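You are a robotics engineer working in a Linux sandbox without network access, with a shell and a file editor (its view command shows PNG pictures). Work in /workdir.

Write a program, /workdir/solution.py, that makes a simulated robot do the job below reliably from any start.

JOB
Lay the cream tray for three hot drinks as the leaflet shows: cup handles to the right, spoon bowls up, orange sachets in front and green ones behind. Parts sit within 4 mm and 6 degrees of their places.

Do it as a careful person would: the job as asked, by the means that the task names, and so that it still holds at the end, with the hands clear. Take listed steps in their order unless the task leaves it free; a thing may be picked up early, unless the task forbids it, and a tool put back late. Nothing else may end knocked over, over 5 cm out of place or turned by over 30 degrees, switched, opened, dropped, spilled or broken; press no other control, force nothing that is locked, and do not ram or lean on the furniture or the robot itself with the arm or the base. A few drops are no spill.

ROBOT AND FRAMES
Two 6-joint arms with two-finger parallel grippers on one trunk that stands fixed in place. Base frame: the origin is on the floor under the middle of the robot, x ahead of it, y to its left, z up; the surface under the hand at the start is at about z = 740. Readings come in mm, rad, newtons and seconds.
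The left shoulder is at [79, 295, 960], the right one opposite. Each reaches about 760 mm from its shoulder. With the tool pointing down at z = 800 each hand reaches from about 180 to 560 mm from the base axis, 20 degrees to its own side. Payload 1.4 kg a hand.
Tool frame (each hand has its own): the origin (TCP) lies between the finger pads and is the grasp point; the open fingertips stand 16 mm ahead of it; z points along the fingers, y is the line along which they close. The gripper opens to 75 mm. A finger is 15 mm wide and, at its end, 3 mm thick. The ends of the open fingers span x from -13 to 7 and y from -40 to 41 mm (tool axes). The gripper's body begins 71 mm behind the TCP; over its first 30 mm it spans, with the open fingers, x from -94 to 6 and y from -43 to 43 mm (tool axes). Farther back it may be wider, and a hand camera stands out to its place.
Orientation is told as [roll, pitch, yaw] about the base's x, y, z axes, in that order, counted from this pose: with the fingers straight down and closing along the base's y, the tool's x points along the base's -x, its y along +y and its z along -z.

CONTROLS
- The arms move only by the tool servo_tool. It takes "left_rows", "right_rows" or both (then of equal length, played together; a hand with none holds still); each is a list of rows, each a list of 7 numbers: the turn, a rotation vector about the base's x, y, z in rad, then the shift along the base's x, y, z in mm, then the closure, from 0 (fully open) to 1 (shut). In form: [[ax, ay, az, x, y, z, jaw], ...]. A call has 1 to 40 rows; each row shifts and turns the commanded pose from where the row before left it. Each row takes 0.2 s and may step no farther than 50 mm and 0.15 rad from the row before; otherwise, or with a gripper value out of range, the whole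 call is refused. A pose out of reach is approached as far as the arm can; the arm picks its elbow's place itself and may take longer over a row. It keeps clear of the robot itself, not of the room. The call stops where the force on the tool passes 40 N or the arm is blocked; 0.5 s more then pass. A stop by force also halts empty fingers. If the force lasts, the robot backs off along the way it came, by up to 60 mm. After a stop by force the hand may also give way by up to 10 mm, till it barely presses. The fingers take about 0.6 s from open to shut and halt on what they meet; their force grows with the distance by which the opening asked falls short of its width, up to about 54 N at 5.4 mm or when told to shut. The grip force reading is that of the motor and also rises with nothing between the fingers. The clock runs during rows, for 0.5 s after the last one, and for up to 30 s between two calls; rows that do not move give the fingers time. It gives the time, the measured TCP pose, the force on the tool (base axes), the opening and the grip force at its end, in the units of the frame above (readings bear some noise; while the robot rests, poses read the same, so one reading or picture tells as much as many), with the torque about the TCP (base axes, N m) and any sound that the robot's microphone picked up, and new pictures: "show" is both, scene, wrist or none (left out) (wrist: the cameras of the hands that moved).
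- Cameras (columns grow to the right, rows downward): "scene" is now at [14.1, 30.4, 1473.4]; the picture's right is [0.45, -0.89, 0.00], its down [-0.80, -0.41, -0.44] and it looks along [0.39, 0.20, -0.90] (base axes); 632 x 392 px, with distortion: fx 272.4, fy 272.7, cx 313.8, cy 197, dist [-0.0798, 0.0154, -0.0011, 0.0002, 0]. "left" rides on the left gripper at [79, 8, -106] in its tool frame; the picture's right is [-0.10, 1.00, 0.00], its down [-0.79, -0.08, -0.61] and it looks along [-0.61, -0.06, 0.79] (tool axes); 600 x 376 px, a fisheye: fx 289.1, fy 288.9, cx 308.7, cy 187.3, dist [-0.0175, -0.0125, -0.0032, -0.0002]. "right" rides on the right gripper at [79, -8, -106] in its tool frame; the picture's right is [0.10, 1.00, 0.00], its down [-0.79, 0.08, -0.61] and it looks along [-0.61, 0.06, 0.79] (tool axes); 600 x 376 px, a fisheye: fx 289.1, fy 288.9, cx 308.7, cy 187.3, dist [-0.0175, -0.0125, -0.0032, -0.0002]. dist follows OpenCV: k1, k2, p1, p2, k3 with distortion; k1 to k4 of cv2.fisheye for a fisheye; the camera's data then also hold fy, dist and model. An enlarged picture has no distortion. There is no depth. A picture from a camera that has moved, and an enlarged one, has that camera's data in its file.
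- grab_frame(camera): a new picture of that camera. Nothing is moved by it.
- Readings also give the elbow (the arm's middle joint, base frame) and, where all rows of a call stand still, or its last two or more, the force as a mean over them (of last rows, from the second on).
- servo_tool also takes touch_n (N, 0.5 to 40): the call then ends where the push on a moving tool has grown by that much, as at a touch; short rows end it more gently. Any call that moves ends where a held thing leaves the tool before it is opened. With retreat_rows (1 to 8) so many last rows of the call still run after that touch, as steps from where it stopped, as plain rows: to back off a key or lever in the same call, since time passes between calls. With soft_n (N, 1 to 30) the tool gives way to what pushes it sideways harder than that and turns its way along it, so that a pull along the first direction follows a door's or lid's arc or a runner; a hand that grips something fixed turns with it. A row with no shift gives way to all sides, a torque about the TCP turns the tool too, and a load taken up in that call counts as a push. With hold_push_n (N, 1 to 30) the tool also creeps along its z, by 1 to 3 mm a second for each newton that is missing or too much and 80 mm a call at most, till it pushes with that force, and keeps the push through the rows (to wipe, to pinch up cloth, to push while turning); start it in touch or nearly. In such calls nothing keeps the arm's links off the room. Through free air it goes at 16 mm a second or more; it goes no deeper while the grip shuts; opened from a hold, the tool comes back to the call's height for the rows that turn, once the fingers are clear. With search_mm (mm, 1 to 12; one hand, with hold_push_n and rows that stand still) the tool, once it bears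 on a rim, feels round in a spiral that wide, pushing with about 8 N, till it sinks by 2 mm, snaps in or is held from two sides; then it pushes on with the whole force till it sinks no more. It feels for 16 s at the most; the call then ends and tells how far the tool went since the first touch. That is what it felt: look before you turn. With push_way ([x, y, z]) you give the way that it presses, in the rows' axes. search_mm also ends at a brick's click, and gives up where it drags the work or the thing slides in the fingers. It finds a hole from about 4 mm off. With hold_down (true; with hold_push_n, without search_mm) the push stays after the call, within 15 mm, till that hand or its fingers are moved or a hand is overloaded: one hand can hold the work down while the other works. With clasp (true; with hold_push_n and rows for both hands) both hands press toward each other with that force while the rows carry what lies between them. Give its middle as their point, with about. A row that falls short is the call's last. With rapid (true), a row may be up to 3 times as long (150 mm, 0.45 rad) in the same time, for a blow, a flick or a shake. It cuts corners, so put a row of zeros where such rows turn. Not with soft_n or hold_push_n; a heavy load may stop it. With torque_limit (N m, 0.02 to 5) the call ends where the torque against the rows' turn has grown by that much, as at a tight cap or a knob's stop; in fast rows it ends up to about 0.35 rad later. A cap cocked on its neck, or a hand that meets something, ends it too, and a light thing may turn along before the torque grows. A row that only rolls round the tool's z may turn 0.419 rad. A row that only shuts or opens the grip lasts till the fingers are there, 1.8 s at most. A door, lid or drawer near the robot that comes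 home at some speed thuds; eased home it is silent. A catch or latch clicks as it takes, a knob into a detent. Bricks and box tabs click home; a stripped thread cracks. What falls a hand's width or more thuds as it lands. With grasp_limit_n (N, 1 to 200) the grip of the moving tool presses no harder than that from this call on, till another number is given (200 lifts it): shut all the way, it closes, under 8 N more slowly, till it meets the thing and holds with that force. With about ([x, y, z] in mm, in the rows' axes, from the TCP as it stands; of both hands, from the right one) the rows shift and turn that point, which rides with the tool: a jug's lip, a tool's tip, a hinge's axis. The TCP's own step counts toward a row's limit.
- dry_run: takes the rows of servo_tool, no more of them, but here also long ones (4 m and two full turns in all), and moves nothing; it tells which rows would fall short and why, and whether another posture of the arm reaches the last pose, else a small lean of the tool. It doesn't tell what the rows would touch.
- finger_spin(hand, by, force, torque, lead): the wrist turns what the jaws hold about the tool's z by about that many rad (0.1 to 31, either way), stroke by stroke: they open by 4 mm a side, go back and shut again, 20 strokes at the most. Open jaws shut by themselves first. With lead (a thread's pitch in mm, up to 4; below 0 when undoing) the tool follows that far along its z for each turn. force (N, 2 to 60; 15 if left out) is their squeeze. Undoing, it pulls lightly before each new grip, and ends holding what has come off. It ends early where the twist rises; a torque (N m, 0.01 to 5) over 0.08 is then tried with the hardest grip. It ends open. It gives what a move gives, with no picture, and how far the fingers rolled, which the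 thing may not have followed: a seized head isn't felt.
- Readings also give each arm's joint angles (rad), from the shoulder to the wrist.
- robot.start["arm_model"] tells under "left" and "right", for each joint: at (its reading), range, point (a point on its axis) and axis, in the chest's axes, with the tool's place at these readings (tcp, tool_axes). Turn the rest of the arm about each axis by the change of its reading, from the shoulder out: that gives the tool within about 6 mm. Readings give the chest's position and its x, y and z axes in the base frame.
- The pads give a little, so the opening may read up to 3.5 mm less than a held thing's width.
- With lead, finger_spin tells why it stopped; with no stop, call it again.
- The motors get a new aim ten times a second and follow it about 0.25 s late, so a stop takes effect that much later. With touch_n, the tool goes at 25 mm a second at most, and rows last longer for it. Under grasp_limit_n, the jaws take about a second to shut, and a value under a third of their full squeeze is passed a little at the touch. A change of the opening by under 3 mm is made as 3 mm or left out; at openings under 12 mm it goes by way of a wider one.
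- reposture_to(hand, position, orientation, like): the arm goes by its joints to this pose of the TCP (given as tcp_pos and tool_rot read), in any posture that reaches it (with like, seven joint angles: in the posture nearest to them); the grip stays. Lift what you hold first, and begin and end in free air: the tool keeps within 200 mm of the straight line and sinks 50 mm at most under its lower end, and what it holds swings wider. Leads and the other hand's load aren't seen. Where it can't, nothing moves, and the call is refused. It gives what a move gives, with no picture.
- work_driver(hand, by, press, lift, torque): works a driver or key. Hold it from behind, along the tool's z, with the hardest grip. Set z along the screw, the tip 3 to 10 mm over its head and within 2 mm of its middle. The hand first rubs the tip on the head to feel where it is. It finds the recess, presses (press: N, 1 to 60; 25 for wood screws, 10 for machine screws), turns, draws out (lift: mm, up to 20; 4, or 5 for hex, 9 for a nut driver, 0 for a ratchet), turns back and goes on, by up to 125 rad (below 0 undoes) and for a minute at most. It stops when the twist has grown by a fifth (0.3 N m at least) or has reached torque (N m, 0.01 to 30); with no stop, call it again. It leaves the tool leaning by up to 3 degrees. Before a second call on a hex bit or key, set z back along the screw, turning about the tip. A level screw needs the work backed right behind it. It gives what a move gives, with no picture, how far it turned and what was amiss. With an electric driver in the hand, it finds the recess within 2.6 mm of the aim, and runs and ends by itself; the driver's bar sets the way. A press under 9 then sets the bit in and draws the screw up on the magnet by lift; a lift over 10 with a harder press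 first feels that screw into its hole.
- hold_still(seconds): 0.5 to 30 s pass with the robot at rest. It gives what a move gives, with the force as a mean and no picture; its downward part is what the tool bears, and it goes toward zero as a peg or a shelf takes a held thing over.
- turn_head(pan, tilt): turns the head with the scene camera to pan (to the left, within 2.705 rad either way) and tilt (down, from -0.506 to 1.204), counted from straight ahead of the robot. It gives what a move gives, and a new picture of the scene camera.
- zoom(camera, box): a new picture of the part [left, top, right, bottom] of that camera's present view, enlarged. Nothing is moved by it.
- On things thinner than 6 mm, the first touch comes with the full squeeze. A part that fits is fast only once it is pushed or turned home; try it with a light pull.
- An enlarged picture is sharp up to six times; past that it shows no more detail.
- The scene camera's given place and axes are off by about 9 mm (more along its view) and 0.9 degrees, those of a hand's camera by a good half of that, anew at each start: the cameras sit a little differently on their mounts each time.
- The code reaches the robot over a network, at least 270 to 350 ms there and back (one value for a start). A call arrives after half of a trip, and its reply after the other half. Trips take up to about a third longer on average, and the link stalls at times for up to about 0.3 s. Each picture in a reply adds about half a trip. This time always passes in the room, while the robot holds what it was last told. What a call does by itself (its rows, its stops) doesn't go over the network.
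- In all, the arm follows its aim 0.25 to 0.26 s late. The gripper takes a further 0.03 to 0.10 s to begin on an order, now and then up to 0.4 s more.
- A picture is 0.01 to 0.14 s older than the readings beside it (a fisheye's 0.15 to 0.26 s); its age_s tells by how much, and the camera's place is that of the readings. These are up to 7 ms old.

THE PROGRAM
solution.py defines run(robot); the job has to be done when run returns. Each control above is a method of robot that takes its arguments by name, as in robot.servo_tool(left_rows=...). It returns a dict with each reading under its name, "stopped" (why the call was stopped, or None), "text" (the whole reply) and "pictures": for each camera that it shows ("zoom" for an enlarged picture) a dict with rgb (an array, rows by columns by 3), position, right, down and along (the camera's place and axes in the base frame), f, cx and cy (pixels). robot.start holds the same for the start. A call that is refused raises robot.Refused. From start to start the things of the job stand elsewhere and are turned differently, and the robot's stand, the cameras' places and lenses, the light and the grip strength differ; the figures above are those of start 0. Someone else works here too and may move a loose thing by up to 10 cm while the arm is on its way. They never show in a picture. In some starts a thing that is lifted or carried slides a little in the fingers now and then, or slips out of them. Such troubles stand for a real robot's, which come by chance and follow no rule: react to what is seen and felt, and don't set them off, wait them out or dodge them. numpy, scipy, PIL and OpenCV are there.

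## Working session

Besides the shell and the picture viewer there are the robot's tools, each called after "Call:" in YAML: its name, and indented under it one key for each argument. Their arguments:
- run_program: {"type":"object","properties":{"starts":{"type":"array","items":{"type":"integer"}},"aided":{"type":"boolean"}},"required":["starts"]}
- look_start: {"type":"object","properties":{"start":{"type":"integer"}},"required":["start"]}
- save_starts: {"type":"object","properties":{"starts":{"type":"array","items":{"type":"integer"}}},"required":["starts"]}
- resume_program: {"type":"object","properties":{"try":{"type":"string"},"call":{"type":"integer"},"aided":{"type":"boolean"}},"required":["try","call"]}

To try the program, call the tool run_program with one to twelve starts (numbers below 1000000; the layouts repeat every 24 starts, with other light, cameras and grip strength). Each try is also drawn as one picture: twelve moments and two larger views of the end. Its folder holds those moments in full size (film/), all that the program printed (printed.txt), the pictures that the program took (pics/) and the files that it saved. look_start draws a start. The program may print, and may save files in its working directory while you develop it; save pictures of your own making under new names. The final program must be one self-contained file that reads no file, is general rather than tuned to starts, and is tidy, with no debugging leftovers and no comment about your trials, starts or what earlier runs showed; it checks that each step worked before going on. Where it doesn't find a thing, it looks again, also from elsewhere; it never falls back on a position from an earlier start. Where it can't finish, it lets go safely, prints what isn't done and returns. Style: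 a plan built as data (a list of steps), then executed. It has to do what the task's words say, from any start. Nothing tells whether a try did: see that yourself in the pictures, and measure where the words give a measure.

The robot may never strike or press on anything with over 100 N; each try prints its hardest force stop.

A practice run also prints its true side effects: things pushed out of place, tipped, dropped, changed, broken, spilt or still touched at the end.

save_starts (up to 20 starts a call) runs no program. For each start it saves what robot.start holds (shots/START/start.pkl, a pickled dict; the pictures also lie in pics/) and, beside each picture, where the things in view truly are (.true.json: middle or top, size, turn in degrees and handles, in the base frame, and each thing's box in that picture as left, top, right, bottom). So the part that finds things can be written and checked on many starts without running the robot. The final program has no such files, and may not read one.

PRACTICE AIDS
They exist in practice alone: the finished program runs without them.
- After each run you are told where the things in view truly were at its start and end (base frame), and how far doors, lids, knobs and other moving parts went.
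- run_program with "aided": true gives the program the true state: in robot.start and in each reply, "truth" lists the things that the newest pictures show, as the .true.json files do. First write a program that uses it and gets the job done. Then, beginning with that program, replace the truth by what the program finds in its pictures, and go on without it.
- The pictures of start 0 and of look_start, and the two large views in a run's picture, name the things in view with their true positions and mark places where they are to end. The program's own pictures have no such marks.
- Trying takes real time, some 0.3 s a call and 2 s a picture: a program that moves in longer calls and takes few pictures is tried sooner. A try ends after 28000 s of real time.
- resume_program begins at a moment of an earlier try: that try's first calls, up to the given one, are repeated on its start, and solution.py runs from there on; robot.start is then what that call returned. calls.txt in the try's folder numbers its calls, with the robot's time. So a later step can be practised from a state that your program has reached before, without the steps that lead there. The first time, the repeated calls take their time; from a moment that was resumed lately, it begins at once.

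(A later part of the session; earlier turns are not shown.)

```bash
cd /workdir; cat src/f_plan.py
```

```text
# ------------------------------------------------------------------ choosing grasps and ways

TRUNK = drum(70, 860, 1600, -20, 0)
HOVER, ROOMY = 24.0, 20.0
MEETING_SPOTS = [(x, y, MAT + z) for x in (340, 400) for y in (-90, -30, 30, 90) for z in (170, 230)]
MEETING_TURNS = Rotation.from_euler("ZYZ", list(product(range(0, 360, 20), range(10, 100, 20), range(0, 360, 20))),
                                    degrees=True).as_matrix()


@dataclass(eq=False)
class Place:
    """Where a thing is to stand: on what, at which pose in that one's frame, and under how high a rim."""
    support: Thing
    pose: np.ndarray
    rim: float = 0.0
    lift: float = 35.0      # how far above it the thing is clear of all that stands round it
    period: float = 0.0     # the turn after which it is right again; 0 if any turn is

    def poses(self):
        return self.support.pose @ self.pose @ np.array([turn(Z, yaw) for yaw in np.arange(0, 360, self.period or 15.0)])

    def error(self, thing):
        """By how many mm and degrees the thing is off."""
        T = inverse(self.support.pose @ self.pose) @ thing.pose
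        twist = abs(wrap(yaw_of(T), self.period)) if self.period else 0.0
        return norm(apply(T, thing.shape.middle) - thing.shape.middle), float(np.hypot(tilt_of(T), twist))

    def holds(self, thing):
        """Whether the thing stands here, however badly."""
        return self.error(thing)[0] < 14

    def receive(self, thing):
        """A thing that is let go here comes to stand at a known height, unless it hangs on the rim."""
        frame = self.support.pose @ self.pose
        T = inverse(frame) @ thing.pose
        if thing.shape.flat:
            thing.put(frame @ shift(z=-T[2, 3]) @ T, (1.5, 1.5, 0.3, 3, 3, 3), self.support)
        else:
            thing.put(thing.pose, (1.5, 1.5, 1.5, 2, 2, 2), self.support)

    def seat(self, thing):
        """A thing that is seen to stand flat here is at a known height."""
        frame = self.support.pose @ self.pose
        T = inverse(frame) @ thing.pose
        if not thing.shape.flat and tilt_of(T) < 3 and abs(T[2, 3]) < 2.5:
            thing.put(frame @ upright(*T[:2, 3], 0, yaw_of(T)), (0.5, 0.5, 0.1, 0.1, 0.1, 2), self.support)


@dataclass(eq=False)
class Move:
    """One arm takes a thing with this grasp, and the thing goes to the goal, if need be through the other hand."""
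    cost: float
    thing: Thing
    arm: Arm = None
    grasp: np.ndarray = None
    goal: Place = None
    passed: bool = False
    final: bool = False

    def __lt__(self, other):
        return self.cost < other.cost


class Room:
    """The solids and spheres that a moving arm has to keep clear of."""

    def __init__(self, solids, spheres=np.zeros((0, 4)), floor=MAT):
        self.solids, self.spheres, self.floor = solids, spheres, floor

    def clearance(self, spheres):
        """The least gap for each set of spheres (..., n, 4), up to ROOMY mm."""
        flat = spheres.reshape(-1, 4)
        centres, gaps = flat[:, :3], np.minimum(flat[:, 2] - flat[:, 3] - self.floor, ROOMY)
        lows, highs = (centres - flat[:, 3:]).T.copy(), (centres + flat[:, 3:]).T.copy()
        for solid in self.solids:
            reach, near = np.abs(solid.frame[:3, :3]) @ solid.half + ROOMY, slice(None)
            for axis, middle in enumerate(solid.frame[:3, 3]):
                within = (lows[axis, near] < middle + reach[axis]) & (highs[axis, near] > middle - reach[axis])
                near = near[within] if axis else np.flatnonzero(within)
            gaps[near] = np.minimum(gaps[near], solid.distance(centres[near]) - flat[near, 3])
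        if len(self.spheres):
            gaps = np.minimum(gaps, (cdist(centres, self.spheres[:, :3]) - self.spheres[:, 3]).min(1) - flat[:, 3])
        return gaps.reshape(spheres.shape[:-1]).min(-1)


def padded_hand(arm, width):
    """The hand's spheres, grown by what is doubtful about their places: more, the farther from the fingertips."""
    spheres = hand_spheres(width, arm.side)
    spheres[:, 3] += np.clip(-spheres[:, 2] / 25 - 0.5, 0, 4)
    return spheres


def padded_arm(arm, tools):
    return arm.chain.spheres(arm.chain.joints(tools))[..., 1:, :] + [0, 0, 0, 6]


def strain(q):
    """The cost of postures: it grows near the joints' limits and is endless beyond them."""
    slack = np.minimum(q - LIMITS[:, 0], LIMITS[:, 1] - q)
    cost = (np.maximum(1 - slack / [.3, .3, .5, .15, .6, .3], 0) ** 2).sum(-1)
    return np.where(slack.min(-1) > 0, 2.5 * cost, np.inf)


def crowding(gap):
    return np.where(gap > -1.5, (np.maximum(9 - gap, 0) / 3.2) ** 2 + 3 * np.maximum(2 - gap, 0) ** 2, np.inf)


def raised(tools, height):
    return shift(z=height) @ tools


def leaned(tools, pivots, degrees):
    return pose(pivots) @ turn(Y, -degrees) @ pose(-pivots) @ tools


def lifted(shape, tools, foot, height, early=False):
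    """The tools that have lifted a thing off this point. They lean it once it is free, or early."""
    return raised(leaned(tools, foot, shape.lean * np.clip((height - (0 if early else 54)) / 30, 0, 1)), height)


def backed_off(shape, tools, distance, early=False):
    """The tools moved back out of a grasp: upward, as far as that lies in the plane of the fingers."""
    closing = tools[..., :3, 1]
    way = -tools[..., :3, 2] if shape.slim else unit(Z - closing * closing[..., 2:])
    tips = apply(tools, FINGERTIP * Z)
    return pose(way * distance) @ leaned(tools, tips, early * shape.lean * np.clip(distance / shape.depth, 0, 1))


class Planner:
    def __init__(self, world):
        self.world, self.shunned = world, defaultdict(float)

    def room(self, but, floor=MAT, arm=None):
        return Room([TRUNK, *self.world.solids(but)], *([arm.spheres()] if arm else []), floor=floor)

    def costs(self, arm, thing, tools, foot, lift, floor, rise):
        """The cost of taking or leaving the thing with these tool poses: for a straight lift, and one that leans early."""
        shape, flat, room = thing.shape, tools.reshape(-1, 4, 4), self.room([thing], floor)
        _, first, index = np.unique(np.round(flat.reshape(-1, 16) + 0.0013, 2), axis=0, return_index=True, return_inverse=True)
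        flat = flat[first]
        costs = np.full((2, len(flat)), np.inf)
        for early in range(1 + bool(shape.lean)):
            holding = np.array([lifted(shape, flat, foot, share * lift, early) for share in (0, 0.3, 0.6, 1)])
            free = np.array([backed_off(shape, raised(flat, rise), shape.depth * share + hover, early)
                             for share, hover in ((0, 0), (0.5, 0), (1, 0), (1, HOVER))])
            cost = strain(arm.angles(np.vstack([holding, free]))).max(0) + 2 * early
            cost += (np.arccos(np.clip(-flat[:, 2, 2], -1, 1)) / (35 * DEG)) ** 2
            usable = np.flatnonzero(cost < costs[0])
            if len(usable):
                gaps = [room.clearance(moved_spheres(holding[:, usable], padded_hand(arm, shape.width))),
                        room.clearance(moved_spheres(free[:, usable], padded_hand(arm, shape.gap))),
                        room.clearance(padded_arm(arm, holding[::3, usable]))]
                costs[early, usable] = cost[usable] + crowding(np.vstack(gaps).min(0))
        return costs[:, index.ravel()].reshape(2, *tools.shape[:-2])

    def taking(self, arm, thing, grasps):
        """Costs by the kind of lift, the twist and the grasp."""
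        shape, T = thing.shape, thing.pose
        floor = min(MAT, apply(T, shape.skin)[:, 2].min() + 18 * np.sin(tilt_of(T) * DEG))
        twists = np.array(shape.twists[:None if tilt_of(T) < 8 else 1])[:, None]
        tools = T @ np.array([turn(Z, twist) for twist in twists])[:, None] @ grasps
        twisting = np.where(shape.turnable(grasps) | (twists == 0), (twists / 20) ** 2, np.inf)
        return self.costs(arm, thing, tools, T[:3, 3], thing.lift, floor, 0.0) + twisting

    def leaving(self, arm, thing, place, grasps):
        """Costs by the kind of lift, the place's turn and the grasp."""
        poses = place.poses()
        return self.costs(arm, thing, poses[:, None] @ grasps, poses[0, :3, 3], place.lift, MAT, thing.shape.rise)

    def shun(self, move):
        """Make grasps like the one of a move that went wrong dearer."""
        likeness = np.trace(move.thing.shape.grasps[:, :3, :3] @ move.grasp[:3, :3].T, axis1=1, axis2=2)
        self.shunned[move.arm, move.thing] += 3 * np.exp(4 * (likeness - 3))

    def route(self, thing, place, stations):
        """The next move: straight to the place if that goes well, else to a station or through the other hand."""
        arms, grasps, awkwardness = self.world.arms, thing.shape.grasps, thing.shape.awkwardness
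        first = np.array([self.taking(arm, thing, grasps).min((0, 1)) + awkwardness + self.shunned[arm, thing] for arm in arms])
        last = np.array([self.leaving(arm, thing, place, grasps).min((0, 1)) for arm in arms])
        goals, ends = [place], [last]
        for station in stations if (first + last).min() > 9 else ():
            there = np.full((len(station.poses()), *first.shape), np.inf)
            for i, usable in enumerate(np.isfinite(np.minimum(first, last)) | thing.shape.slim):
                if usable.any():
                    there[:, i, usable] = self.leaving(arms[i], thing, station, grasps[usable]).min(0)
            for k, costs in enumerate(there):
                turned = replace(station, pose=station.pose @ turn(Z, k * station.period), period=360)
                goals.append(turned if station.period else station)
                ends.append(costs + 4 + (costs + last + awkwardness).min())
        ends = np.array(ends)
        goal, i, k = np.unravel_index((first + ends).argmin(), ends.shape)
        best = Move((first + ends).min(), thing, arms[i], grasps[k], goals[goal])
        for i, (giver, taker) in enumerate((arms, arms[::-1]) if thing.shape.slim and best.cost > 9 else ()):
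            onward = ends[:, 1 - i].min(0)
            pairs = [(first[i, k] + (onward + self.beside(giver, grasps[k], taker, thing, onward)).min(), k)
                     for k in np.argsort(first[i])[:16] if np.isfinite(first[i, k])]
            for cost, k in sorted(pairs)[:6]:
                if cost + 4 < best.cost:
                    cost, j, _ = self.meeting(giver, grasps[k], taker, thing, onward)
                    best = min(best, Move(first[i, k] + cost + 4, thing, giver, grasps[k], goals[ends[:, 1 - i, j].argmin()], True))
        return best

    @staticmethod
    def beside(giver, grasp, taker, thing, costs):
        """The cost of each of the taker's grasps beside the giver's hand, as far as its other costs are finite."""
        shape, usable = thing.shape, np.isfinite(costs)
        tools, result = shape.grasps[usable], np.full(len(costs), np.inf)
        if usable.any():
            room = Room([], moved_spheres(grasp, padded_hand(giver, shape.gap)), -np.inf)
            hands = moved_spheres(np.array([tools, tools @ shift(z=-30)]), padded_hand(taker, shape.gap))
            result[usable] = crowding(0.7 * room.clearance(hands).min(0) - 4)
        return result

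    def meeting(self, giver, grasp, taker, thing, costs):
        """The cost, the number of the taker's grasp and the thing's pose in the air for the best way to pass it on."""
        shape, eye, room = thing.shape, self.world.scene.pose[:3, 3], self.room([thing])
        costs = costs + self.beside(giver, grasp, taker, thing, costs)
        poses = np.array([pose(spot) @ pose(np.zeros((len(MEETING_TURNS), 3)), MEETING_TURNS) @ pose(-shape.middle)
                          for spot in MEETING_SPOTS]).reshape(-1, 4, 4)

        def effort(arm, tools):
            tools = np.array([tools, tools @ shift(z=-shape.depth - HOVER)])
            return 0.5 * strain(arm.angles(tools)).max(0) + (1 + tools[0, :, 2, 2]) ** 2
        given = effort(giver, poses @ grasp) + 2 * (1 - np.abs((unit(eye - poses[:, :3, 3]) * poses[:, :3, 0]).sum(1)))
        poses, given = poses[np.isfinite(given)], given[np.isfinite(given)]
        best = np.inf, 0, None
        for k in np.argsort(costs)[:5]:
            total = costs[k] + given + effort(taker, poses @ shape.grasps[k])
            for i in np.argsort(total)[:40]:
                if total[i] < best[0]:
                    tools = poses[i] @ grasp, poses[i] @ shape.grasps[k]
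                    links = [padded_arm(arm, T) for arm, T in zip((giver, taker), tools)]
                    hands = [moved_spheres(T, padded_hand(arm, shape.gap)) for arm, T in zip((giver, taker), tools)]
                    if min(room.clearance(np.vstack(links + hands) + [0, 0, 0, 10]), Room([], hands[1]).clearance(links[0]),
                           Room([], np.vstack([links[0], hands[0]])).clearance(links[1])) >= ROOMY:
                        hidden = shaded(apply(poses[i], shape.skin), eye, np.vstack(links + hands)).mean()
                        best = min(best, (total[i] + 3 * hidden, k, poses[i]), key=lambda b: b[0])
        return best

    def gauge(self, arm, margin=ROOMY):
        """A function that tells for tool poses how clear the arm is with what it holds, up to the margin."""
        load = [arm.held, *self.world.riders(arm.held)] if arm.held else []
        room = self.room(load, arm=self.world.other(arm))
        skins = [np.pad(apply(inverse(arm.tool) @ thing.pose, thing.shape.skin), ((0, 0), (0, 1))) for thing in load]
        hand = np.vstack([padded_hand(arm, arm.width), *skins]) + [0, 0, 0, margin - ROOMY]
        return lambda tools: np.minimum(room.clearance(moved_spheres(tools, hand)), room.clearance(padded_arm(arm, tools)))

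    def way(self, arm, goal, margin=ROOMY):
        """Angles through which the arm can swing to these, clear of everything."""
        gauge = self.gauge(arm, margin)

        def clearance(q):
            tools = arm.tool_at(q)
            gap = gauge(tools)
            if arm.held and arm.held.shape.full:
                gap = np.where((tools @ arm.grip)[..., 2, 2] > np.cos(24 * DEG), gap, -np.inf)
            return gap, tools[..., :3, 3]

        nodes = np.array([arm.q, goal, *self.waypoints(arm, arm.q), *self.waypoints(arm, goal)])
        nodes = np.vstack([nodes[:2], nodes[2:][np.isfinite(strain(nodes[2:]))]])
        gaps, _ = clearance(nodes)
        keep = (gaps >= ROOMY) | (np.arange(len(nodes)) < 2)
        nodes, gaps = nodes[keep], gaps[keep]
        lengths = cdist(nodes * [1, 1, 1, .5, .5, .3], nodes * [1, 1, 1, .5, .5, .3]) + 0.25

        def passable(i, j):
            q = nodes[i] + np.linspace(0, 1, int(14 * lengths[i, j]) + 5)[:, None] * (nodes[j] - nodes[i])
            gap, at = clearance(q)
            ends = [gaps[k] - 2 + 0.12 * np.linalg.norm(at - at[end], axis=1) for k, end in ((i, 0), (j, -1))]
            return (gap >= np.minimum(ROOMY - 2, np.minimum(*ends))).all()

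        queue, reached = [(0.0, 0.0, [0])], set()
        while queue:
            _, length, path = heappop(queue)
            if path[-1] in reached or len(path) > 1 and not passable(*path[-2:]):
                continue
            if path[-1] == 1:
                return nodes[path[1:]]
            reached.add(path[-1])
            for j in set(range(len(nodes))) - reached:
                further = length + lengths[path[-1], j]
                heappush(queue, (further + (j != 1) * lengths[j, 1], further, path + [j]))
        raise Trouble(f"no free way for the {arm.name} arm")

    @staticmethod
    def waypoints(arm, q):
        """Postures above, behind and beside this one."""
        tool = arm.tool_at(q)
        out = unit((tool[:3, 3] - [60, 300 * arm.side, 0]) * [1, 1, 0])
        poses = [pose(up * Z - back * out) @ tool for up, back in
                 ((25, 0), (50, 0), (90, 0), (140, 0), (40, 30), (80, 50), (130, 70), (180, 120), (110, -60), (0, 50))]
        poses += [tool @ shift(z=-back) for back in (40, 90)]
        high = [np.r_[q[0] + swerve, shoulder, elbow, wrist, yaw, q[5]] for swerve in (-0.4, 0, 0.4)
                for shoulder, elbow, wrist, yaw in ((.25, 1.55, 1.34, 1.57), (.45, 1.25, 1.3, 1.57), (.1, 1.6, .9, q[4]))]
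        return [*arm.angles(np.array(poses)), *high]
```

```bash
cd /workdir; cat src/g_skills.py src/h_run.py
```

```text
# ------------------------------------------------------------------ taking and leaving things

VIEWPOINTS = (((0, 0), 0, 0), ((0, 0), 10, -60), ((0, -40), 0, 60), ((0, 60), 25, 30), ((20, -60), 25, -20), ((0, 0), 35, 60))
LOOKOUTS = list(product((300, 520), (-380, -130, 160, 420, 680)))


class Hands:
    """The skills. Each checks its own outcome and raises Trouble if that is not as planned."""

    def __init__(self, world):
        self.world, self.planner = world, Planner(world)

    def travel(self, arm, q, margin=ROOMY):
        arm.swing(self.planner.way(arm, q, margin))

    def park(self, arm):
        """Take an empty hand out of the head camera's way."""
        if not arm.parked and not arm.held:
            self.travel(arm, PARKED[arm.name])

    def view_from_above(self, arm, point, lean, roll, margin=ROOMY):
        """Take the hand to where its camera sees the point, and return the picture; None if there is no such place."""
        heading = np.arctan2(point[1] - 300 * arm.side, point[0] - 60) / DEG
        tool = turn(Z, heading) @ turn(Y, -lean) @ turn(Z, roll) @ DOWN
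        camera = tool @ arm.mount
        sight = camera[:3, :3] @ [0, -np.sin(15 * DEG), np.cos(15 * DEG)]
        tools = np.array([pose(point - distance * sight - camera[:3, 3] + up * Z) @ tool
                          for distance in (300, 340, 380) for up in (0, 40)])
        tools = tools[np.isfinite(strain(arm.angles(tools))) & (self.planner.gauge(arm, ROOMY + 25)(tools) >= ROOMY)]
        if len(tools):
            self.travel(arm, arm.angles(tools[0]), margin)
            return self.world.hand_view(arm)
        return None

    def calibrate(self, arm):
        """Look at the tray from several postures, to learn where the hand truly is."""
        looks = 0
        for (x, y), lean, roll in VIEWPOINTS:
            point = apply(self.world.tray.pose, (x, y + 45 * (arm.side - 1), 0))
            view = self.view_from_above(arm, point, lean, roll, ROOMY + 25 * (looks < 2))
            if view and self.world.look_at_fingers(view) and not self.world.look(arm, view=view):
                self.world.balance(view)
                looks += 1
        self.park(arm)
        if looks < 2:
            raise Trouble(f"the {arm.name} hand does not see the tray")

    def look_about(self, thing):
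        """Look for a lost thing with the hands' cameras, nearest to where it was first."""
        for spot in sorted(LOOKOUTS, key=lambda spot: norm(spot - thing.last[:2, 3])):
            arm = self.world.arms[int(spot[1] < 0)]
            if thing.lost and not arm.held:
                self.park(self.world.other(arm))
                view = self.view_from_above(arm, np.array([*spot, MAT]), 5, 0, ROOMY + 25)
                if view:
                    self.world.search(thing, [view], np.add(spot, [[-150, -190], [150, 190]]))
        for arm in self.world.arms:
            self.park(arm)

    def watch(self, arm, things=(), near=None, both=False, strict=True):
        """Look with the hand's camera, or with the head's too; what stands near a point helps to place the hand."""
        world = self.world
        near = things[0].middle if near is None else near
        others = [t for t in world.things if t not in (*things, arm.held, world.tray) and t.shape is not LEAFLET]
        helpers = sorted((t for t in others if norm(t.middle - near) < 170), key=lambda t: norm(t.middle - near))[:5]
        missed = world.look(arm, things, helpers, [world.zoom(near, 165)] if both else [])
        if missed and strict:
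            raise Trouble(f"the {missed[0].name} is not where it should be")

    def approach(self, arm, thing, grasp, early=False, both=False):
        """Bring the open fingers round the thing, looking on the way."""
        shape = thing.shape

        def target(distance):
            return backed_off(shape, thing.pose @ grasp, distance, early)
        things = [thing, *([thing.support] if thing.support not in (None, self.world.tray) else [])]
        arm.open_to(shape.gap)
        self.travel(arm, arm.angles(target(shape.depth + HOVER)))
        self.watch(arm, things, both=both)
        arm.step(target(shape.depth + 14))
        self.watch(arm, things, both=both)
        note("  approach", arm.miss(target(shape.depth + 14)))
        arm.creep(target, shape.depth + 14, shape.depth + 3, 6)
        arm.settle(target(shape.depth + 3), within=1.5)
        arm.creep(target, shape.depth + 3, 0, 7)
        self.watch(arm, things)
        arm.settle(target(0), within=0.9)
        note("  at", arm.miss(target(0)), arm.force)

    def take(self, arm, thing, grasp):
        """Shut the fingers; they turn and centre the thing between them."""
        arm.squeeze(thing.shape.squeeze)
        note("  width", arm.width)
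        if not max(thing.shape.width - 4.5, 0.4) < arm.width < thing.shape.width + 4:
            raise Trouble(f"the {arm.name} hand did not get the {thing.name}")
        slip = difference(inverse(arm.tool) @ thing.pose @ grasp, np.eye(4)) * SLIDING
        thing.put(thing.pose, thing.shape.play)
        arm.held, arm.held_width = thing, arm.width
        arm.grip = arm.first_grip = nudged(np.eye(4), slip) @ inverse(grasp)
        arm.update()

    def pick(self, arm, thing, grasp):
        costs = self.planner.taking(arm, thing, grasp[None])[..., 0]
        early, chosen = np.unravel_index(costs.argmin(), costs.shape)
        twist, lift = turn(Z, thing.shape.twists[chosen]), thing.lift
        self.approach(arm, thing, twist @ grasp, early)
        thing.pose = thing.pose @ twist
        self.take(arm, thing, grasp)
        start, foot = arm.tool, thing.pose[:3, 3]
        clear = min(lift, 55 if thing.shape.slim else 40)
        for low, high, stride in ((0, clear, 10), (clear, lift, 26))[:1 + (clear < lift)]:
            arm.creep(lambda height: lifted(thing.shape, start, foot, height, early), low, high, stride, arm.grip[:3, 3])
        self.watch(arm, near=thing.middle)

    def hand_over(self, giver, place):
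        """Pass the held thing to the other hand, which is returned."""
        thing, taker = giver.held, self.world.other(giver)
        onward = self.planner.leaving(taker, thing, place, thing.shape.grasps).min((0, 1))
        cost, chosen, meeting = self.planner.meeting(giver, inverse(giver.grip), taker, thing, onward)
        note("  meeting", cost)
        if not np.isfinite(cost):
            raise Trouble(f"the hands cannot pass the {thing.name}")
        grasp = thing.shape.grasps[chosen]
        self.travel(giver, giver.angles(meeting @ inverse(giver.grip)))
        self.watch(giver, near=thing.middle, both=True)
        thing.put(thing.pose, (2, 2, 2, 1, 1, 1))
        giver.held = None
        try:
            self.approach(taker, thing, grasp, both=True)
            self.take(taker, thing, grasp)
        finally:
            giver.held = thing
        self.release(giver)
        self.watch(taker, near=thing.middle, both=True)
        self.park(giver)
        return taker

    def put(self, arm, place, anyhow=False):
        """Set the held thing down at the place; `anyhow`, also if it cannot be seen or does not go in."""
        thing, foot = arm.held, arm.grip[:3, 3]
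        costs = self.planner.leaving(arm, thing, place, inverse(arm.grip)[None])[..., 0]
        note("  put cost", costs.min(), costs.min(1))
        if not np.isfinite(costs.min()):
            raise Trouble(f"the {thing.name} cannot be put down with this grip")
        early, chosen = np.unravel_index(costs.argmin(), costs.shape)

        def target(height):
            seat = place.poses()[chosen]
            return lifted(thing.shape, seat @ inverse(arm.grip), seat[:3, 3], height, early)

        def miss(height):
            return arm.miss(target(height), arm.grip[:3, 3])

        def watch(height, things=(), both=True):
            self.watch(arm, things, thing.middle, both, not anyhow)
            note("  lower", height, miss(height), arm.force, place)

        def descend():
            arm.step(target(high + 4))
            arm.step(target(high))
            arm.creep(target, high, low, 5, foot)
            watch(low)
            if norm(miss(low)[3:]) > 2.0:
                arm.step(target(low))
            arm.creep(target, low, place.rim + 2.5, 3, foot)
            arm.settle(target(place.rim + 2.5), foot)
            note("  at rim", miss(place.rim + 2.5))
            marks = np.linspace(place.rim + 2.5, 2.5, int(place.rim / 6) + 2)
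            for upper, lower in zip(marks, marks[1:]):
                arm.creep(target, upper, lower, 6, foot, (0.4, 0.4, 0))
                if miss(lower)[2] < -6:
                    return
            if place.rim > 20:
                arm.settle(target(2.5), foot)
            arm.creep(target, 2.5, -2.0, 6, foot, (0.4, 0.4, 0))
        high, low = place.rim + 16, place.rim + 7
        self.travel(arm, arm.angles(target(place.lift)))
        watch(place.lift, [place.support] * (place.support is not self.world.tray))
        for last in (False, False, True):
            descend()
            watch(0, both=False)
            down = -miss(0)[2] < max(2.2, place.rim / 2)
            true = norm(miss(0)[:2]) < 2.2 and (thing.shape.flat or place.error(thing)[1] < 3.2)
            if down and (true or last) or anyhow and last:
                break
            arm.creep(target, -miss(0)[2], high, 12, foot)
        else:
            raise Trouble(f"the {thing.name} does not go down into its place")
        self.release(arm)
        place.receive(thing)
        self.watch(arm, [thing], both=True)
        place.seat(thing)
        note("placed", place, thing)

    def release(self, arm):
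        """Open the fingers and back them off: straight, if the arm reaches far enough for that."""
        shape, start = arm.held.shape, raised(arm.tool, arm.held.shape.rise)
        arm.held = None
        arm.open_to(shape.gap, shape.rise)
        straight = [distance for distance in shape.depth + np.arange(0, HOVER + 1, 4)
                    if strain(arm.angles(backed_off(shape, start, distance))) < 4]
        arm.creep(lambda distance: backed_off(shape, start, distance, not straight), 0,
                  max(straight, default=shape.depth + HOVER), 9)
        note("  released", max(straight, default=0))

    def withdraw(self, arm, shape):
        """Get the hand, with what it holds, out of a tight spot."""
        arm.play_rows([])
        if arm.parked:
            return
        if not arm.held and arm.width < shape.gap - 2:
            arm.open_to(shape.gap)
        start, distances, options = arm.tool, np.arange(0, 111, 5.0), []

        def target(distance, early):
            if arm.held:
                return lifted(shape, start, apply(start, arm.grip[:3, 3]), distance, early)
            return backed_off(shape, start, distance, early)
        for early in (False, True):
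            tools = np.array([target(distance, early) for distance in distances])
            gaps = self.planner.gauge(arm)(tools)
            usable = np.isfinite(strain(arm.angles(tools))) & (gaps > min(gaps[0], 0) - 6 - 20 * bool(arm.held))
            merits = np.minimum(gaps, 15) - np.abs(distances - 50) / 20 - early
            options += [(merits[i], distances[i], early) for i in range(len(distances)) if usable[1:i + 1].all()]
        _, distance, early = max(options)
        arm.creep(lambda d: target(d, early), 0, distance, 10, gain=(0.3, 0.3, 0))


# ------------------------------------------------------------------ the job

@dataclass(eq=False)
class Step:
    """Bring a thing of this name to a pose in the frame of its support."""
    name: str
    support: str
    pose: np.ndarray
    rim: float
    lift: float = 35.0
    period: float = 0.0


def make_plan():
    def on_tray(xy):
        return shift(*xy, TRAY.FLOOR)
    slots, drinks = slot_places(*TRAY.RACK), ("blue", "green", "red")
    rows = ("orange", "orange", "purple", "purple", "green", "green")
    return [*(Step(rows[i] + " sachet", "tray", on_tray(slots[i]), 33.4, 92, 360) for i in (5, 3, 1, 4, 2, 0)),
            Step("holder", "tray", on_tray(TRAY.HOLDER_RING), 6.2, period=120),
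            *(Step("spoon", "holder", tube @ shift(z=HOLDER.FLOOR), HOLDER.TUBE_TOP - HOLDER.FLOOR, HOLDER.wall, 360) for tube in HOLDER.TUBES),
            *(Step(colour + " jar", "tray", on_tray(ring), 6.1) for colour, ring in TRAY.JAR_RINGS.items()),
            *(Step(colour + " lid", colour + " jar", shift(z=JAR.HEIGHT - LID.SEAT), LID.SEAT) for colour in TRAY.JAR_RINGS),
            *(Step(colour + " saucer", "tray", on_tray(TRAY.SAUCER_RINGS[colour]), 2.1) for colour in drinks),
            *(Step(colour + " cup", colour + " saucer", upright(0, 0, SAUCER.WELL, -90), 2.7, 40, 360) for colour in drinks[::-1])]


INVENTORY = [("box", FULL_BOX, WHITE), ("stand", STAND, ANY),
             *((f"{colour} {kind}", shape, COLOURS[colour]) for kind, shape in (("cup", CUP), ("saucer", SAUCER))
               for colour in ("red", "green", "blue")),
             ("holder", HOLDER, BLACK),
             *((f"{colour} {kind}", shape, COLOURS[colour]) for kind, shape in (("jar", JAR), ("lid", LID))
               for colour in ("yellow", "white"))]


FINE, ALLOWED = (3.0, 4.5), (3.8, 5.7)        # mm and degrees: what is aimed at, and what will do in the end
MOST_MOVES = 9


class Job:
    """Works through a plan, always at the first step that the table does not show to be done."""

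    def __init__(self, robot, plan):
        self.plan, self.arms = plan, [Arm(robot, "left"), Arm(robot, "right")]
        self.world = World(robot, self.arms)
        self.hands, self.moves, self.placings = Hands(self.world), Counter(), Counter()
        self.troubles = (Trouble, robot.Refused, ValueError)

    def named(self, name):
        return [thing for thing in self.world.things if thing.name == name and not thing.lost]

    def survey(self):
        """Find everything with the head's camera, calibrate the hands, and look with them for what is still missing."""
        world = self.world
        for arm in self.arms:
            arm.swing([PARKED[arm.name]])
        world.find_tray()
        views = world.overview()
        for entry in INVENTORY:
            world.search(world.expect(*entry), views)
            self.unpack()
        world.search(world.expect("leaflet", LEAFLET, ANY), [world.zoom(apply(world.tray.pose, [250, 0, 110]), 400)],
                     world.tray.pose[:2, 3] + [[120, -100], [300, 100]])
        for arm in self.arms:
            self.hands.calibrate(arm)

    def unpack(self):
        """Add the sachets and the spoons once the box and the stand are found."""
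        for box in self.named("box"):
            if box.shape is FULL_BOX:
                self.world.find_sachets(box)
        for stand in self.named("stand"):
            if not any(thing.shape is SPOON for thing in self.world.things):
                self.world.find_spoons(stand)

    def review(self):
        """Check that everything is where it is believed to be, and look for whatever is not."""
        world, views = self.world, self.world.overview()
        things = sorted((thing for thing in world.things if thing.shape is not LEAFLET), key=lambda thing: thing.level)
        for thing in things:
            if thing.lost or thing in [arm.held for arm in self.arms]:
                continue
            agreement = world.agreement(views, thing)
            if agreement < BORNE_OUT:
                agreement = world.agreement([world.close_up(thing)], thing)
            if agreement < BORNE_OUT:
                note("MOVED", thing.name, agreement)
                before = thing.local, thing.covariance, thing.support
                thing.lose()
                if not self.find(thing, views, max(BORNE_OUT, agreement + 0.2)) and agreement > 0.35:
                    thing.local, thing.covariance, thing.support = before
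        for thing in things:
            if thing.lost and not thing.support and not self.find(thing, views):
                self.hands.look_about(thing)
        self.unpack()

    def find(self, thing, views, least=BORNE_OUT):
        world, spot = self.world, thing.last[:2, 3]
        places = [place for place in self.nests(thing) if norm(place.poses()[0][:2, 3] - spot) < 80]
        near = np.clip(spot + [[-140], [140]], *WORK_AREA)
        found = (world.search_at(thing, places, least + 0.08) or world.search(thing, views, near, least)
                 or world.search(thing, views, WORK_AREA, least))
        note("FOUND", thing.name, found, thing.pose[:3, 3], tilt_of(thing.pose), thing.last[:3, 3])
        return found

    def place(self, step):
        """The step's place, or None if its support is not known."""
        for support in self.named(step.support):
            twist = yaw_of(self.world.tray.pose) - yaw_of(support.pose)
            squared = turn(Z, twist - wrap(twist, support.shape.period) if support.shape.period else twist)
            return Place(support, squared @ step.pose, step.rim, step.lift, step.period)
        return None

    def nests(self, thing):
        """The free places in which a thing of this shape can stand."""
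        tray, kind = self.world.tray, thing.name.split()[-1]
        places = [self.place(step) for step in self.plan if step.name.endswith(kind)]
        if thing.shape is SACHET:
            places += [Place(box, shift(x, y, BOX.FLOOR), 33.8, SACHET.lift, 360)
                       for box in self.named("box") for x, y in slot_places(0, 0)]
        elif thing.shape is SPOON:
            places = [replace(place, period=30) for place in places if place]
            places += [Place(stand, shift(x, 0, STAND.FLOOR), 41.5, SPOON.lift, 30)
                       for stand in self.named("stand") for x in STAND.HOLES]
        elif thing.shape is CUP:
            places = [replace(place, period=45) for place in places if place]
        elif thing.shape.tips:
            places += [Place(tray, shift(*ring, TRAY.FLOOR), 2.1) for ring in TRAY.SAUCER_RINGS.values()]
        others = [other for other in self.world.things if other.shape.tips and other is not thing]
        return [place for place in places if place and all(
            other is place.support or norm(other.pose[:3, 3] - place.poses()[0][:3, 3]) > 15 for other in others)]

    def occupant(self, step):
        place = self.place(step)
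        return next((thing for thing in self.named(step.name) if place and place.holds(thing)), None)

    def is_done(self, step, tolerance=None):
        thing = self.occupant(step)
        tolerance = tolerance or (FINE if self.placings[step] < 2 else ALLOWED)
        return thing is not None and np.all(np.less(self.place(step).error(thing), tolerance))

    def next_step(self):
        """The first step that is not done; one that is only not exact is passed over when it has had its moves."""
        for step in self.plan:
            if not self.is_done(step) and not (self.moves[step] >= MOST_MOVES and self.occupant(step)):
                return step
        return None

    def next_move(self, step):
        place, taken = self.place(step), [self.occupant(other) for other in self.plan]
        things = [self.occupant(step)] if self.occupant(step) else [t for t in self.named(step.name) if t not in taken]
        if not place or not things:
            raise Trouble(f"the {step.name if place else step.support} cannot be found")
        moves = []
        for thing in things:
            stations = [nest for nest in self.nests(thing) if not nest.holds(thing)]
            if thing.shape is SPOON:
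                stations = [replace(place, period=30)]
            moves.append(self.hands.planner.route(thing, place, stations))
        move = min(moves)
        if not np.isfinite(move.cost):
            raise Trouble(f"there is no way to bring the {step.name} to its place")
        note("route", move.thing.name, round(move.cost, 1), move.arm.name, move.goal is place, move.passed)
        move.final = move.goal is place
        return move

    def carry_out(self, step):
        hands, move = self.hands, self.next_move(step)
        thing = move.thing
        origin = next((nest for nest in self.nests(thing) if nest.holds(thing)), None) or Place(
            self.world.tray, inverse(self.world.tray.pose) @ thing.pose, 0.0, thing.lift, 360)
        try:
            hands.pick(move.arm, thing, move.grasp)
            arm = hands.hand_over(move.arm, move.goal) if move.passed else move.arm
            hands.put(arm, move.goal)
            self.placings[step] += move.final
            if move.final and not self.is_done(step):
                hands.planner.shun(move)
        except self.troubles as trouble:
            note("TROUBLE", trouble)
            hands.planner.shun(move)
            self.recover(thing, move.goal, origin)
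        for arm in self.arms:
            hands.park(arm)

    def recover(self, thing, goal, origin):
        """Get the hands clear. If one still holds the thing, look about, and put it at its goal or else anywhere safe."""
        def attempt(action, *arguments):
            try:
                action(*arguments)
            except self.troubles as trouble:
                note("TROUBLE again", trouble)

        def get_clear():
            for arm in sorted(self.arms, key=lambda arm: bool(arm.held)):
                attempt(self.hands.withdraw, arm, thing.shape)
            for arm in self.arms:
                attempt(self.hands.park, arm)
            return next((arm for arm in self.arms if arm.held), None)
        arm = get_clear()
        if arm:
            attempt(self.review)
        for place, anyhow in ((goal, False), (origin, False), *((nest, True) for nest in [origin, *self.nests(thing)])):
            if arm and not place.support.lost:
                attempt(self.hands.put, arm, place, anyhow)
                arm = get_clear()
        if arm:
            raise Trouble(f"the {thing.name} cannot be put down")

    def work(self):
        self.survey()
        inspected = False
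        while True:
            self.review()
            step = self.next_step()
            if step is None and inspected:
                return
            inspected = step is None
            if inspected:
                for thing in filter(None, map(self.occupant, self.plan)):
                    self.world.measure(thing)
                continue
            self.moves[step] += 1
            note("=====", step.name, self.moves[step])
            if self.moves[step] > MOST_MOVES:
                raise Trouble(f"the {step.name} does not get to its place")
            self.carry_out(step)


def run(robot):
    job = Job(robot, make_plan())
    note("job", job)
    try:
        job.work()
    except job.troubles as trouble:
        note("TROUBLE final", trouble)
        print("Stopped:", trouble)
    for step in job.plan:
        if not (job.world.tray and job.is_done(step, (4.0, 6.0))):
            print("Not done:", step.name, "on the", step.support)
    note("end", job)
```

```bash
cd /workdir/dev; for f in tail.py r_a.py t2.py t4.py t6.py smoke.py all.sh ed.py lib.py; do echo "### $f"; cat $f; done
```

```text
### tail.py


import pickle, time, traceback, sys
np.set_printoptions(precision=1, suppress=True, linewidth=200, floatmode="fixed")
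REC, DEV = [], dict(log=sys.stdout, truth={}, calls=0, clock=0, doubts=[], out=[], job=None)
def say(*w): print(*[round(x, 2) if isinstance(x, float) else x for x in w], file=DEV["log"])
def fmt(v): return " ".join("%.1f" % x for x in v)
def short(t): return t.name[0] + t.name.split()[-1][:3]
def true_local(thing):
    """true pose of the thing's box centre in the true tray frame: x y z yaw tilt"""
    T = DEV["truth"].get("list") or []
    tr = [x for x in T if "tray" in x["name"]]
    if not tr or not DEV["job"]: return ""
    F = inverse(upright(*tr[0]["centre"][:2], 749, tr[0]["yaw"] + 90)); mine = apply(inverse(DEV["job"].world.tray.pose), thing.middle)
    c = [x for x in T if thing.name in x["name"]]
    if not c: return ""
    x = min(c, key=lambda x: norm(apply(F, x["centre"]) - mine))
    return "TRUE " + fmt([*apply(F, x["centre"]), x["yaw"] - tr[0]["yaw"], x["tilt"]])
def believed(thing):
    T = inverse(DEV["job"].world.tray.pose) @ thing.pose
    return "mine " + fmt([*apply(T, thing.shape.middle), yaw_of(T), tilt_of(T)])
def note(*words):
    k = words[0]
    if k == "doubt":
        DEV["doubts"].append(words[1:]); return
    if DEV["doubts"]:
        say("doubts", *[f"{n[0]}{n.split()[-1][:3]} {q:.2f}/{s:.0f}" for n, q, s in DEV["doubts"] if q < 0.62]); DEV["doubts"].clear()
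    if k == "look":
        _, arm, fit, things, n = words
        say(f"L{len(REC)+1:03d}{'!'*(n-1)} c{DEV['calls']} cam[{fmt(fit.x[:6])}]", *[f"{short(t)} {fit.support(t):.2f}/{fit.seen(t):.0f} [{fmt(d)}]" for t, d in zip(things, fit.x[6:].reshape(-1, 6))],
            *[f"tray {fit.support(t):.2f}/{fit.seen(t):.0f}" for t in fit.tally if t.name == "tray"])
    elif k == "job": DEV["job"] = words[1]
    elif k == "end": dump(words[1], "end")
    elif k == "measure":
        _, t, fit = words; say("measure", t.name, f"{fit.support(t):.2f}/{fit.seen(t):.0f} [{fmt(fit.x[6:])}]", believed(t), true_local(t))
    elif k == "placed":
        _, place, t = words; e = place.error(t); say("placed", t.name, "%.1f/%.1f" % e, believed(t), true_local(t)); DEV["out"].append("%s %.1f/%.1f" % (short(t), *e))
    elif k == "  lower":
        s = words[-1].support
        say(*words[:-1], *([believed(s), true_local(s)] if s.shape is HOLDER else []))
    elif k == "=====":
        if len(REC) and not DEV.get("surveyed"): DEV["surveyed"] = 1; dump(DEV["job"], "survey")
        say(*words, "call", DEV["calls"], "clock", DEV["clock"], "cpu", round(time.process_time()))
    elif k.startswith("TROUBLE"):
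        tb = traceback.extract_tb(words[1].__traceback__)
        say(k, repr(words[1]), "call", DEV["calls"], *[f"{f.name}:{f.lineno}" for f in tb]); DEV["out"].append(f"<{words[1]}>")
    elif k not in ("sighting", "purple", "green", "orange") or DEV.get("surveyed"):
        say(*words)
        if k in ("MOVED", "FOUND"): DEV["out"].append(f"<{k} {words[1]} {words[2] if k == 'FOUND' else ''}>")
def record(world, view, extra, loose, poses):
    old = [t.local for t in loose]
    for t, T in sorted(zip(loose, poses), key=lambda e: e[0].level): t.pose = T
    ims = []
    for v in [view, *extra]:
        im = np.ascontiguousarray((255 * (v.rgb[..., ::-1] / 255) ** .75).astype(np.uint8))
        im = cv2.resize(im, None, fx=1.5, fy=1.5, interpolation=cv2.INTER_CUBIC)
        for t in loose:
            e = world.outline(v, t)
            if len(e) == 0: continue
            uv, n = edge_pixels(v, e.moved(t.pose)); gap, st = find_edges(v, uv, n, e.kind, 1.5)
            for u, g, k in zip(uv, gap, st):
                cv2.circle(im, tuple(np.round(((u + .5) * 1.5 - .5) * 16).astype(int)), 16, (255, 0, 255) if abs(g) < 1 and k > .02 else (0, 255, 255), -1, cv2.LINE_AA, 4)
        ims.append(im)
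    for t, T in zip(loose, old): t.local = T
    REC.append(0)
    for k, im in enumerate(ims): cv2.imwrite(f"look{len(REC):03d}{'abcd'[k]}.jpg", im, [cv2.IMWRITE_JPEG_QUALITY, 88])
def dump(job, name):
    W = job.world
    if W.scene is None: return
    pickle.dump(dict(things=[(t.name, type(t.shape).__name__, t.colour, t.pose, t.covariance) for t in W.things], scene=W.scene.pose, whites={(k.name if k else None): v for k, v in W.whites.items()},
                     supports=[W.things.index(t.support) if t.support else None for t in W.things],
                     arms=[(a.errors, a.covariance, a.q) for a in W.arms]), open(name + ".pkl", "wb"))
class Spy:
    def __init__(self, robot): self.robot, self.start, self.Refused = robot, robot.start, robot.Refused
    def __getattr__(self, name):
        def call(**k):
            DEV["calls"] += 1
            r = getattr(self.robot, name)(**k)
            if r.get("truth") and any("tray" in x["name"] for x in r["truth"]): DEV["truth"]["list"] = r["truth"]
            DEV["clock"] = r.get("clock", DEV["clock"])
            extra = [l for l in r.get("text", "").splitlines() if any(w in l.lower() for w in ("sound", "heard", "thud", "click"))]
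            if extra: say("  SOUND", DEV["calls"], *extra)
            return r
        return call
### r_a.py

real_run = run
def run(robot):
    global make_plan
    DEV["log"] = open("log.txt", "w", buffering=1)
    if "ONLY" in globals():
        full = make_plan(); make_plan = lambda: [s for s in full if any(w in s.name for w in ONLY)]
    try:
        real_run(Spy(robot))
    except Exception:
        traceback.print_exc(file=DEV["log"]); print("CRASH", traceback.format_exc()[-400:])
    print("; ".join(DEV["out"]), "calls", DEV["calls"], "clock", DEV["clock"])
### t2.py
exec(open('/workdir/dev/lib.py').read())
def world(s):
    F=FakeScene(s);W=World(F,[Arm(F,'left'),Arm(F,'right')]);things,cam=pickle.load(open(f'/workdir/dev/cache/w{s}.pkl','rb'))
    W.scene=View(F.L['scene'],cam);SH={type(x).__name__:x for x in (TRAY,BOX,FULL_BOX,STAND,LEAFLET,SACHET,SPOON,HOLDER,JAR,LID,SAUCER,CUP)}
    for n,sh,c,T in things: t=Thing(n,SH[sh],c);t.put(T,(.8,.8,.5,.5,.5,1));W.things.append(t)
    W.tray=W.things[0];W.balance(W.scene);tr=F.truth[0];W.TT=W.tray.pose@inverse(upright(*tr['centre'][:2],749,tr['yaw']+90))
    if os.environ.get('TRUE'):
        M=inverse(W.TT)
        for t in W.things: t.pose=M@t.pose
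    for t in W.things:
        if t.shape.flat: t.put(t.pose,(.8,.8,.2,.5,.5,1),get(W,'box' if t.shape is SACHET else 'stand'))
    return W
def load(path,s=0):
    D=pickle.load(open(glob.glob(f'/workdir/runs/{path}')[0],'rb'));F=FakeScene(s);W=World(F,[Arm(F,'left'),Arm(F,'right')]);W.scene=View(F.L['scene'],D['scene'])
    SH={type(x).__name__:x for x in (TRAY,BOX,FULL_BOX,STAND,LEAFLET,SACHET,SPOON,HOLDER,JAR,LID,SAUCER,CUP)}
    W.things=[Thing(n,SH[sh],c,T,C) for n,sh,c,T,C in D['things']];W.tray=W.things[0]
    for t,k in sorted(zip(W.things,D.get('supports',[])),key=lambda e:e[1] or 0):
        if k is not None: T=t.pose;t.support=W.things[k];t.pose=T
    W.whites={None:D['whites'][None]}
    for a,(e,C,q) in zip(W.arms,D['arms']): a.errors,a.covariance,a.q=e,C,q;a.reading=a.chain.tool(q);a.update()
    return W
def get(W,n): return [t for t in W.things if n in t.name][0]
def true_pose(W,n,sh):
    x=[x for x in W.robot.truth if n in x['name']][0];return W.TT@upright(*x['centre'],x['yaw']+(90 if sh is HOLDER else 0))@shift(*-sh.middle-(12*X if sh is CUP else 0))
if __name__=='__main__':
    ims=[]
    W=world(4);t=get(W,'box');v=W.close_up(t);ims.append(draw(W,v,[t],1.4,crop=(t.middle,250)));ims.append(draw(W,v,[x for x in W.things if 'sachet' in x.name],1.4,crop=(t.middle,250)))
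    t=get(W,'stand');v=W.close_up(t);ims.append(draw(W,v,[t]+[x for x in W.things if 'spoon' in x.name],1.5,crop=(t.middle+[0,0,30],250)))
    W=world(11);t=get(W,'red saucer');t.pose=true_pose(W,'red saucer',SAUCER);v=W.close_up(t);ims.append(draw(W,v,[t],1.7,crop=(t.middle,250)))
    t=get(W,'holder');t.pose=true_pose(W,'holder',HOLDER);v=W.close_up(t);ims.append(draw(W,v,[t],2,crop=(t.middle,250)))
    W=world(17);t=get(W,'holder');v=W.close_up(t);ims.append(draw(W,v,[t],2,crop=(t.middle,250)))
    grid(ims,3)
### t4.py
exec(open('/workdir/dev/t2.py').read().split("if __na"+"me__")[0])
class Refused(Exception): pass
def job(s,W=None):
    W=W or world(s);W.robot.Refused=Refused;J=Job(W.robot,make_plan());J.world,J.arms,J.hands=W,W.arms,Hands(W);return J
### t6.py
exec(open('/workdir/dev/t4.py').read())
def gn(g):
    az=np.degrees(np.arctan2(-g[0,1],g[1,1]));T=turn(Z,-az)@g;l=np.degrees(np.arctan2(T[0,2],-T[2,2]));p=apply(g,7.5*Z);return f'({az:.0f},h{p[2]:.0f},y{p[1]:.0f},l{l:.0f})'
if __name__=='__main__':
  for s in sys.argv[1:]:
    J=job(0,load(f'024_start{s}/end.pkl'));P=J.hands.planner;st=J.next_step();pl=J.place(st)
    print(s,st.name,pl.poses()[0][:3,3],yaw_of(pl.poses()[0]))
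    t=[t for t in J.named(st.name) if t not in [J.occupant(o) for o in J.plan]][0]
    for a in J.arms:
        print(' ',a.name,'offs',a.errors[OFFSET],'base',a.errors[BASE])
        c=P.leaving(a,t,pl,t.shape.grasps).min((0,1));print('   leave',[(gn(t.shape.grasps[k]),round(c[k],1)) for k in np.argsort(c)[:4]])
        c=P.taking(a,t,t.shape.grasps).min((0,1));print('   take',[(gn(t.shape.grasps[k]),round(c[k],1)) for k in np.argsort(c)[:4]])
### smoke.py
exec(open('/workdir/dev/t4.py').read())
import traceback
def kin(J):
    F=J.world.robot;F.cmd={a.name:a.reading.copy() for a in J.arms};F.state=dict(F.start);F.hold=5;F.calls=0;F.rows=0;F.worst=[]
    def servo_tool(left_rows=None,right_rows=None,**k):
        F.calls+=1
        for a,rows in zip(J.arms,(left_rows,right_rows)):
            if not rows: continue
            assert len(rows)<=40;F.rows+=len(rows)
            for r in rows:
                assert norm(r[3:6])<=50 and norm(r[:3])<=.15 and 0<=r[6]<=1,r
                F.cmd[a.name]=nudged(F.cmd[a.name],[*r[3:6],*np.array(r[:3])/DEG])
                q=a.chain.joints(F.cmd[a.name])
                if norm(difference(a.chain.tool(q),F.cmd[a.name]))>.5 or (q<LIMITS[:,0]-.07).any() or (q>LIMITS[:,1]+.07).any(): print('OUT OF REACH',a.name,q)
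            T=F.cmd[a.name];n=a.name;F.state[n+'_tcp_pos']=T[:3,3];F.state[n+'_tool_rot']=Rotation.from_matrix((T@DOWN)[:3,:3]).as_euler('xyz')
            F.state[n+'_joint angles']=np.insert(q,2,0);F.state[n+'_grip_width']=(F.hold if 'grasp_limit_n' in k else F.state[n+'_grip_width']) if r[6]==1 else 75*(1-r[6])
        return dict(F.state,stopped=None)
    F.servo_tool=servo_tool;J.world.look=lambda *a,**k:[];J.world.zoom=lambda *a:None;take=J.hands.take
    def take2(arm,thing,*a): F.hold=thing.shape.width;return take(arm,thing,*a)
    J.hands.take=take2;J.review=lambda *a,**k:None;J.survey=lambda:None;J.world.measure=lambda *a:None
    for a in J.arms: a.swing([PARKED[a.name]])
if __name__=='__main__':
  for s in map(int,sys.argv[1:]):
    J=job(s);kin(J);t0=time.time();out=[]
    def note(*a):
        if os.environ.get('V'): print(*a)
        if a[0]=='  released' and a[1]<37: out.append(f'rel{a[1]:.0f}')
        if a[0].startswith('TROUBLE'): out.append(f'<{a[1]!r} @{[f.name for f in traceback.extract_tb(a[1].__traceback__)]}>')
        if a[0]=='route' and (a[2]>12 or not a[4] or a[5]): out.append(f'{a[1][0]}{a[1].split()[-1][:3]}{a[2]:.0f}{a[3][0]}{"" if a[4] else ">"}{"H"*a[5]}')
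    if os.environ.get('W'): J.plan=[st for st in J.plan if any(w in st.name for w in os.environ['W'].split(','))]
    try: J.work()
    except Trouble as e: out.append(f'STOP {e}')
    print(s,round(time.time()-t0),'s',J.world.robot.calls,'calls',J.world.robot.rows,'rows',*out,flush=True)
### all.sh
#!/bin/bash
cd /workdir; (TRUE=1 python3 dev/$1 0 1 2 3 4 5 6 7 8 9 10 11 > /tmp/a.txt 2>&1 &  TRUE=1 python3 dev/$1 12 13 14 15 16 17 18 19 20 21 22 23 > /tmp/b.txt 2>&1; wait); cat /tmp/a.txt /tmp/b.txt
### ed.py
def sub(p,*pairs):
    p='/workdir/'+p;s=open(p).read()
    for a,b in pairs:
        assert s.count(a)==1,(p,a,s.count(a));s=s.replace(a,b)
    open(p,'w').write(s)
def cut(p,a,b,new):
    p='/workdir/'+p;s=open(p).read();i=s.index(a);j=s.index(b,i) if b else len(s);open(p,'w').write(s[:i]+new+s[j:])
### lib.py
import pickle,glob,os,sys,time
os.environ.setdefault('OMP_NUM_THREADS','1');os.environ.setdefault('OPENBLAS_NUM_THREADS','1')
for f in sorted(glob.glob('/workdir/src/*.py')): exec(compile(open(f).read(),f,'exec'))
exec(open('/workdir/dev/fake.py').read())
np.set_printoptions(precision=2,suppress=True,linewidth=170)
def draw(W,view,things,s=1.0,gamma=.7,crop=None):
    im=cv2.resize((255*(view.rgb[...,::-1]/255)**gamma).astype(np.uint8),None,fx=s,fy=s,interpolation=cv2.INTER_CUBIC)
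    for t in things:
        e=W.outline(view,t)
        if len(e)==0: continue
        uv,n=edge_pixels(view,e.moved(t.pose));gap,st=find_edges(view,uv,n,e.kind,1.5)
        for u,g,k in zip(uv,gap,st): cv2.circle(im,tuple(np.round(((u+.5)*s-.5)*16).astype(int)),16,(255,0,255) if abs(g)<1 and k>.02 else (0,255,255),-1,cv2.LINE_AA,4)
    if crop is not None:
        c=(view.pixels(crop[0])*s).astype(int);r=crop[1];im=np.pad(im,((r,r),(r,r),(0,0)));c=np.clip(c,0,[im.shape[1]-2*r,im.shape[0]-2*r]);im=im[c[1]:c[1]+2*r,c[0]:c[0]+2*r]
    return im
def grid(ims,cols,out='/workdir/m.png'):
    H=max(i.shape[0] for i in ims);W=max(i.shape[1] for i in ims)
    M=np.zeros((H*((len(ims)+cols-1)//cols),W*cols,3),np.uint8)
    for k,i in enumerate(ims): M[k//cols*H:k//cols*H+i.shape[0],k%cols*W:k%cols*W+i.shape[1]]=i
    cv2.imwrite(out,M)
import json
def pic(path):
    d=json.load(open(path[:-4]+'.json'));d['rgb']=cv2.imread(path)[...,::-1];return d
```

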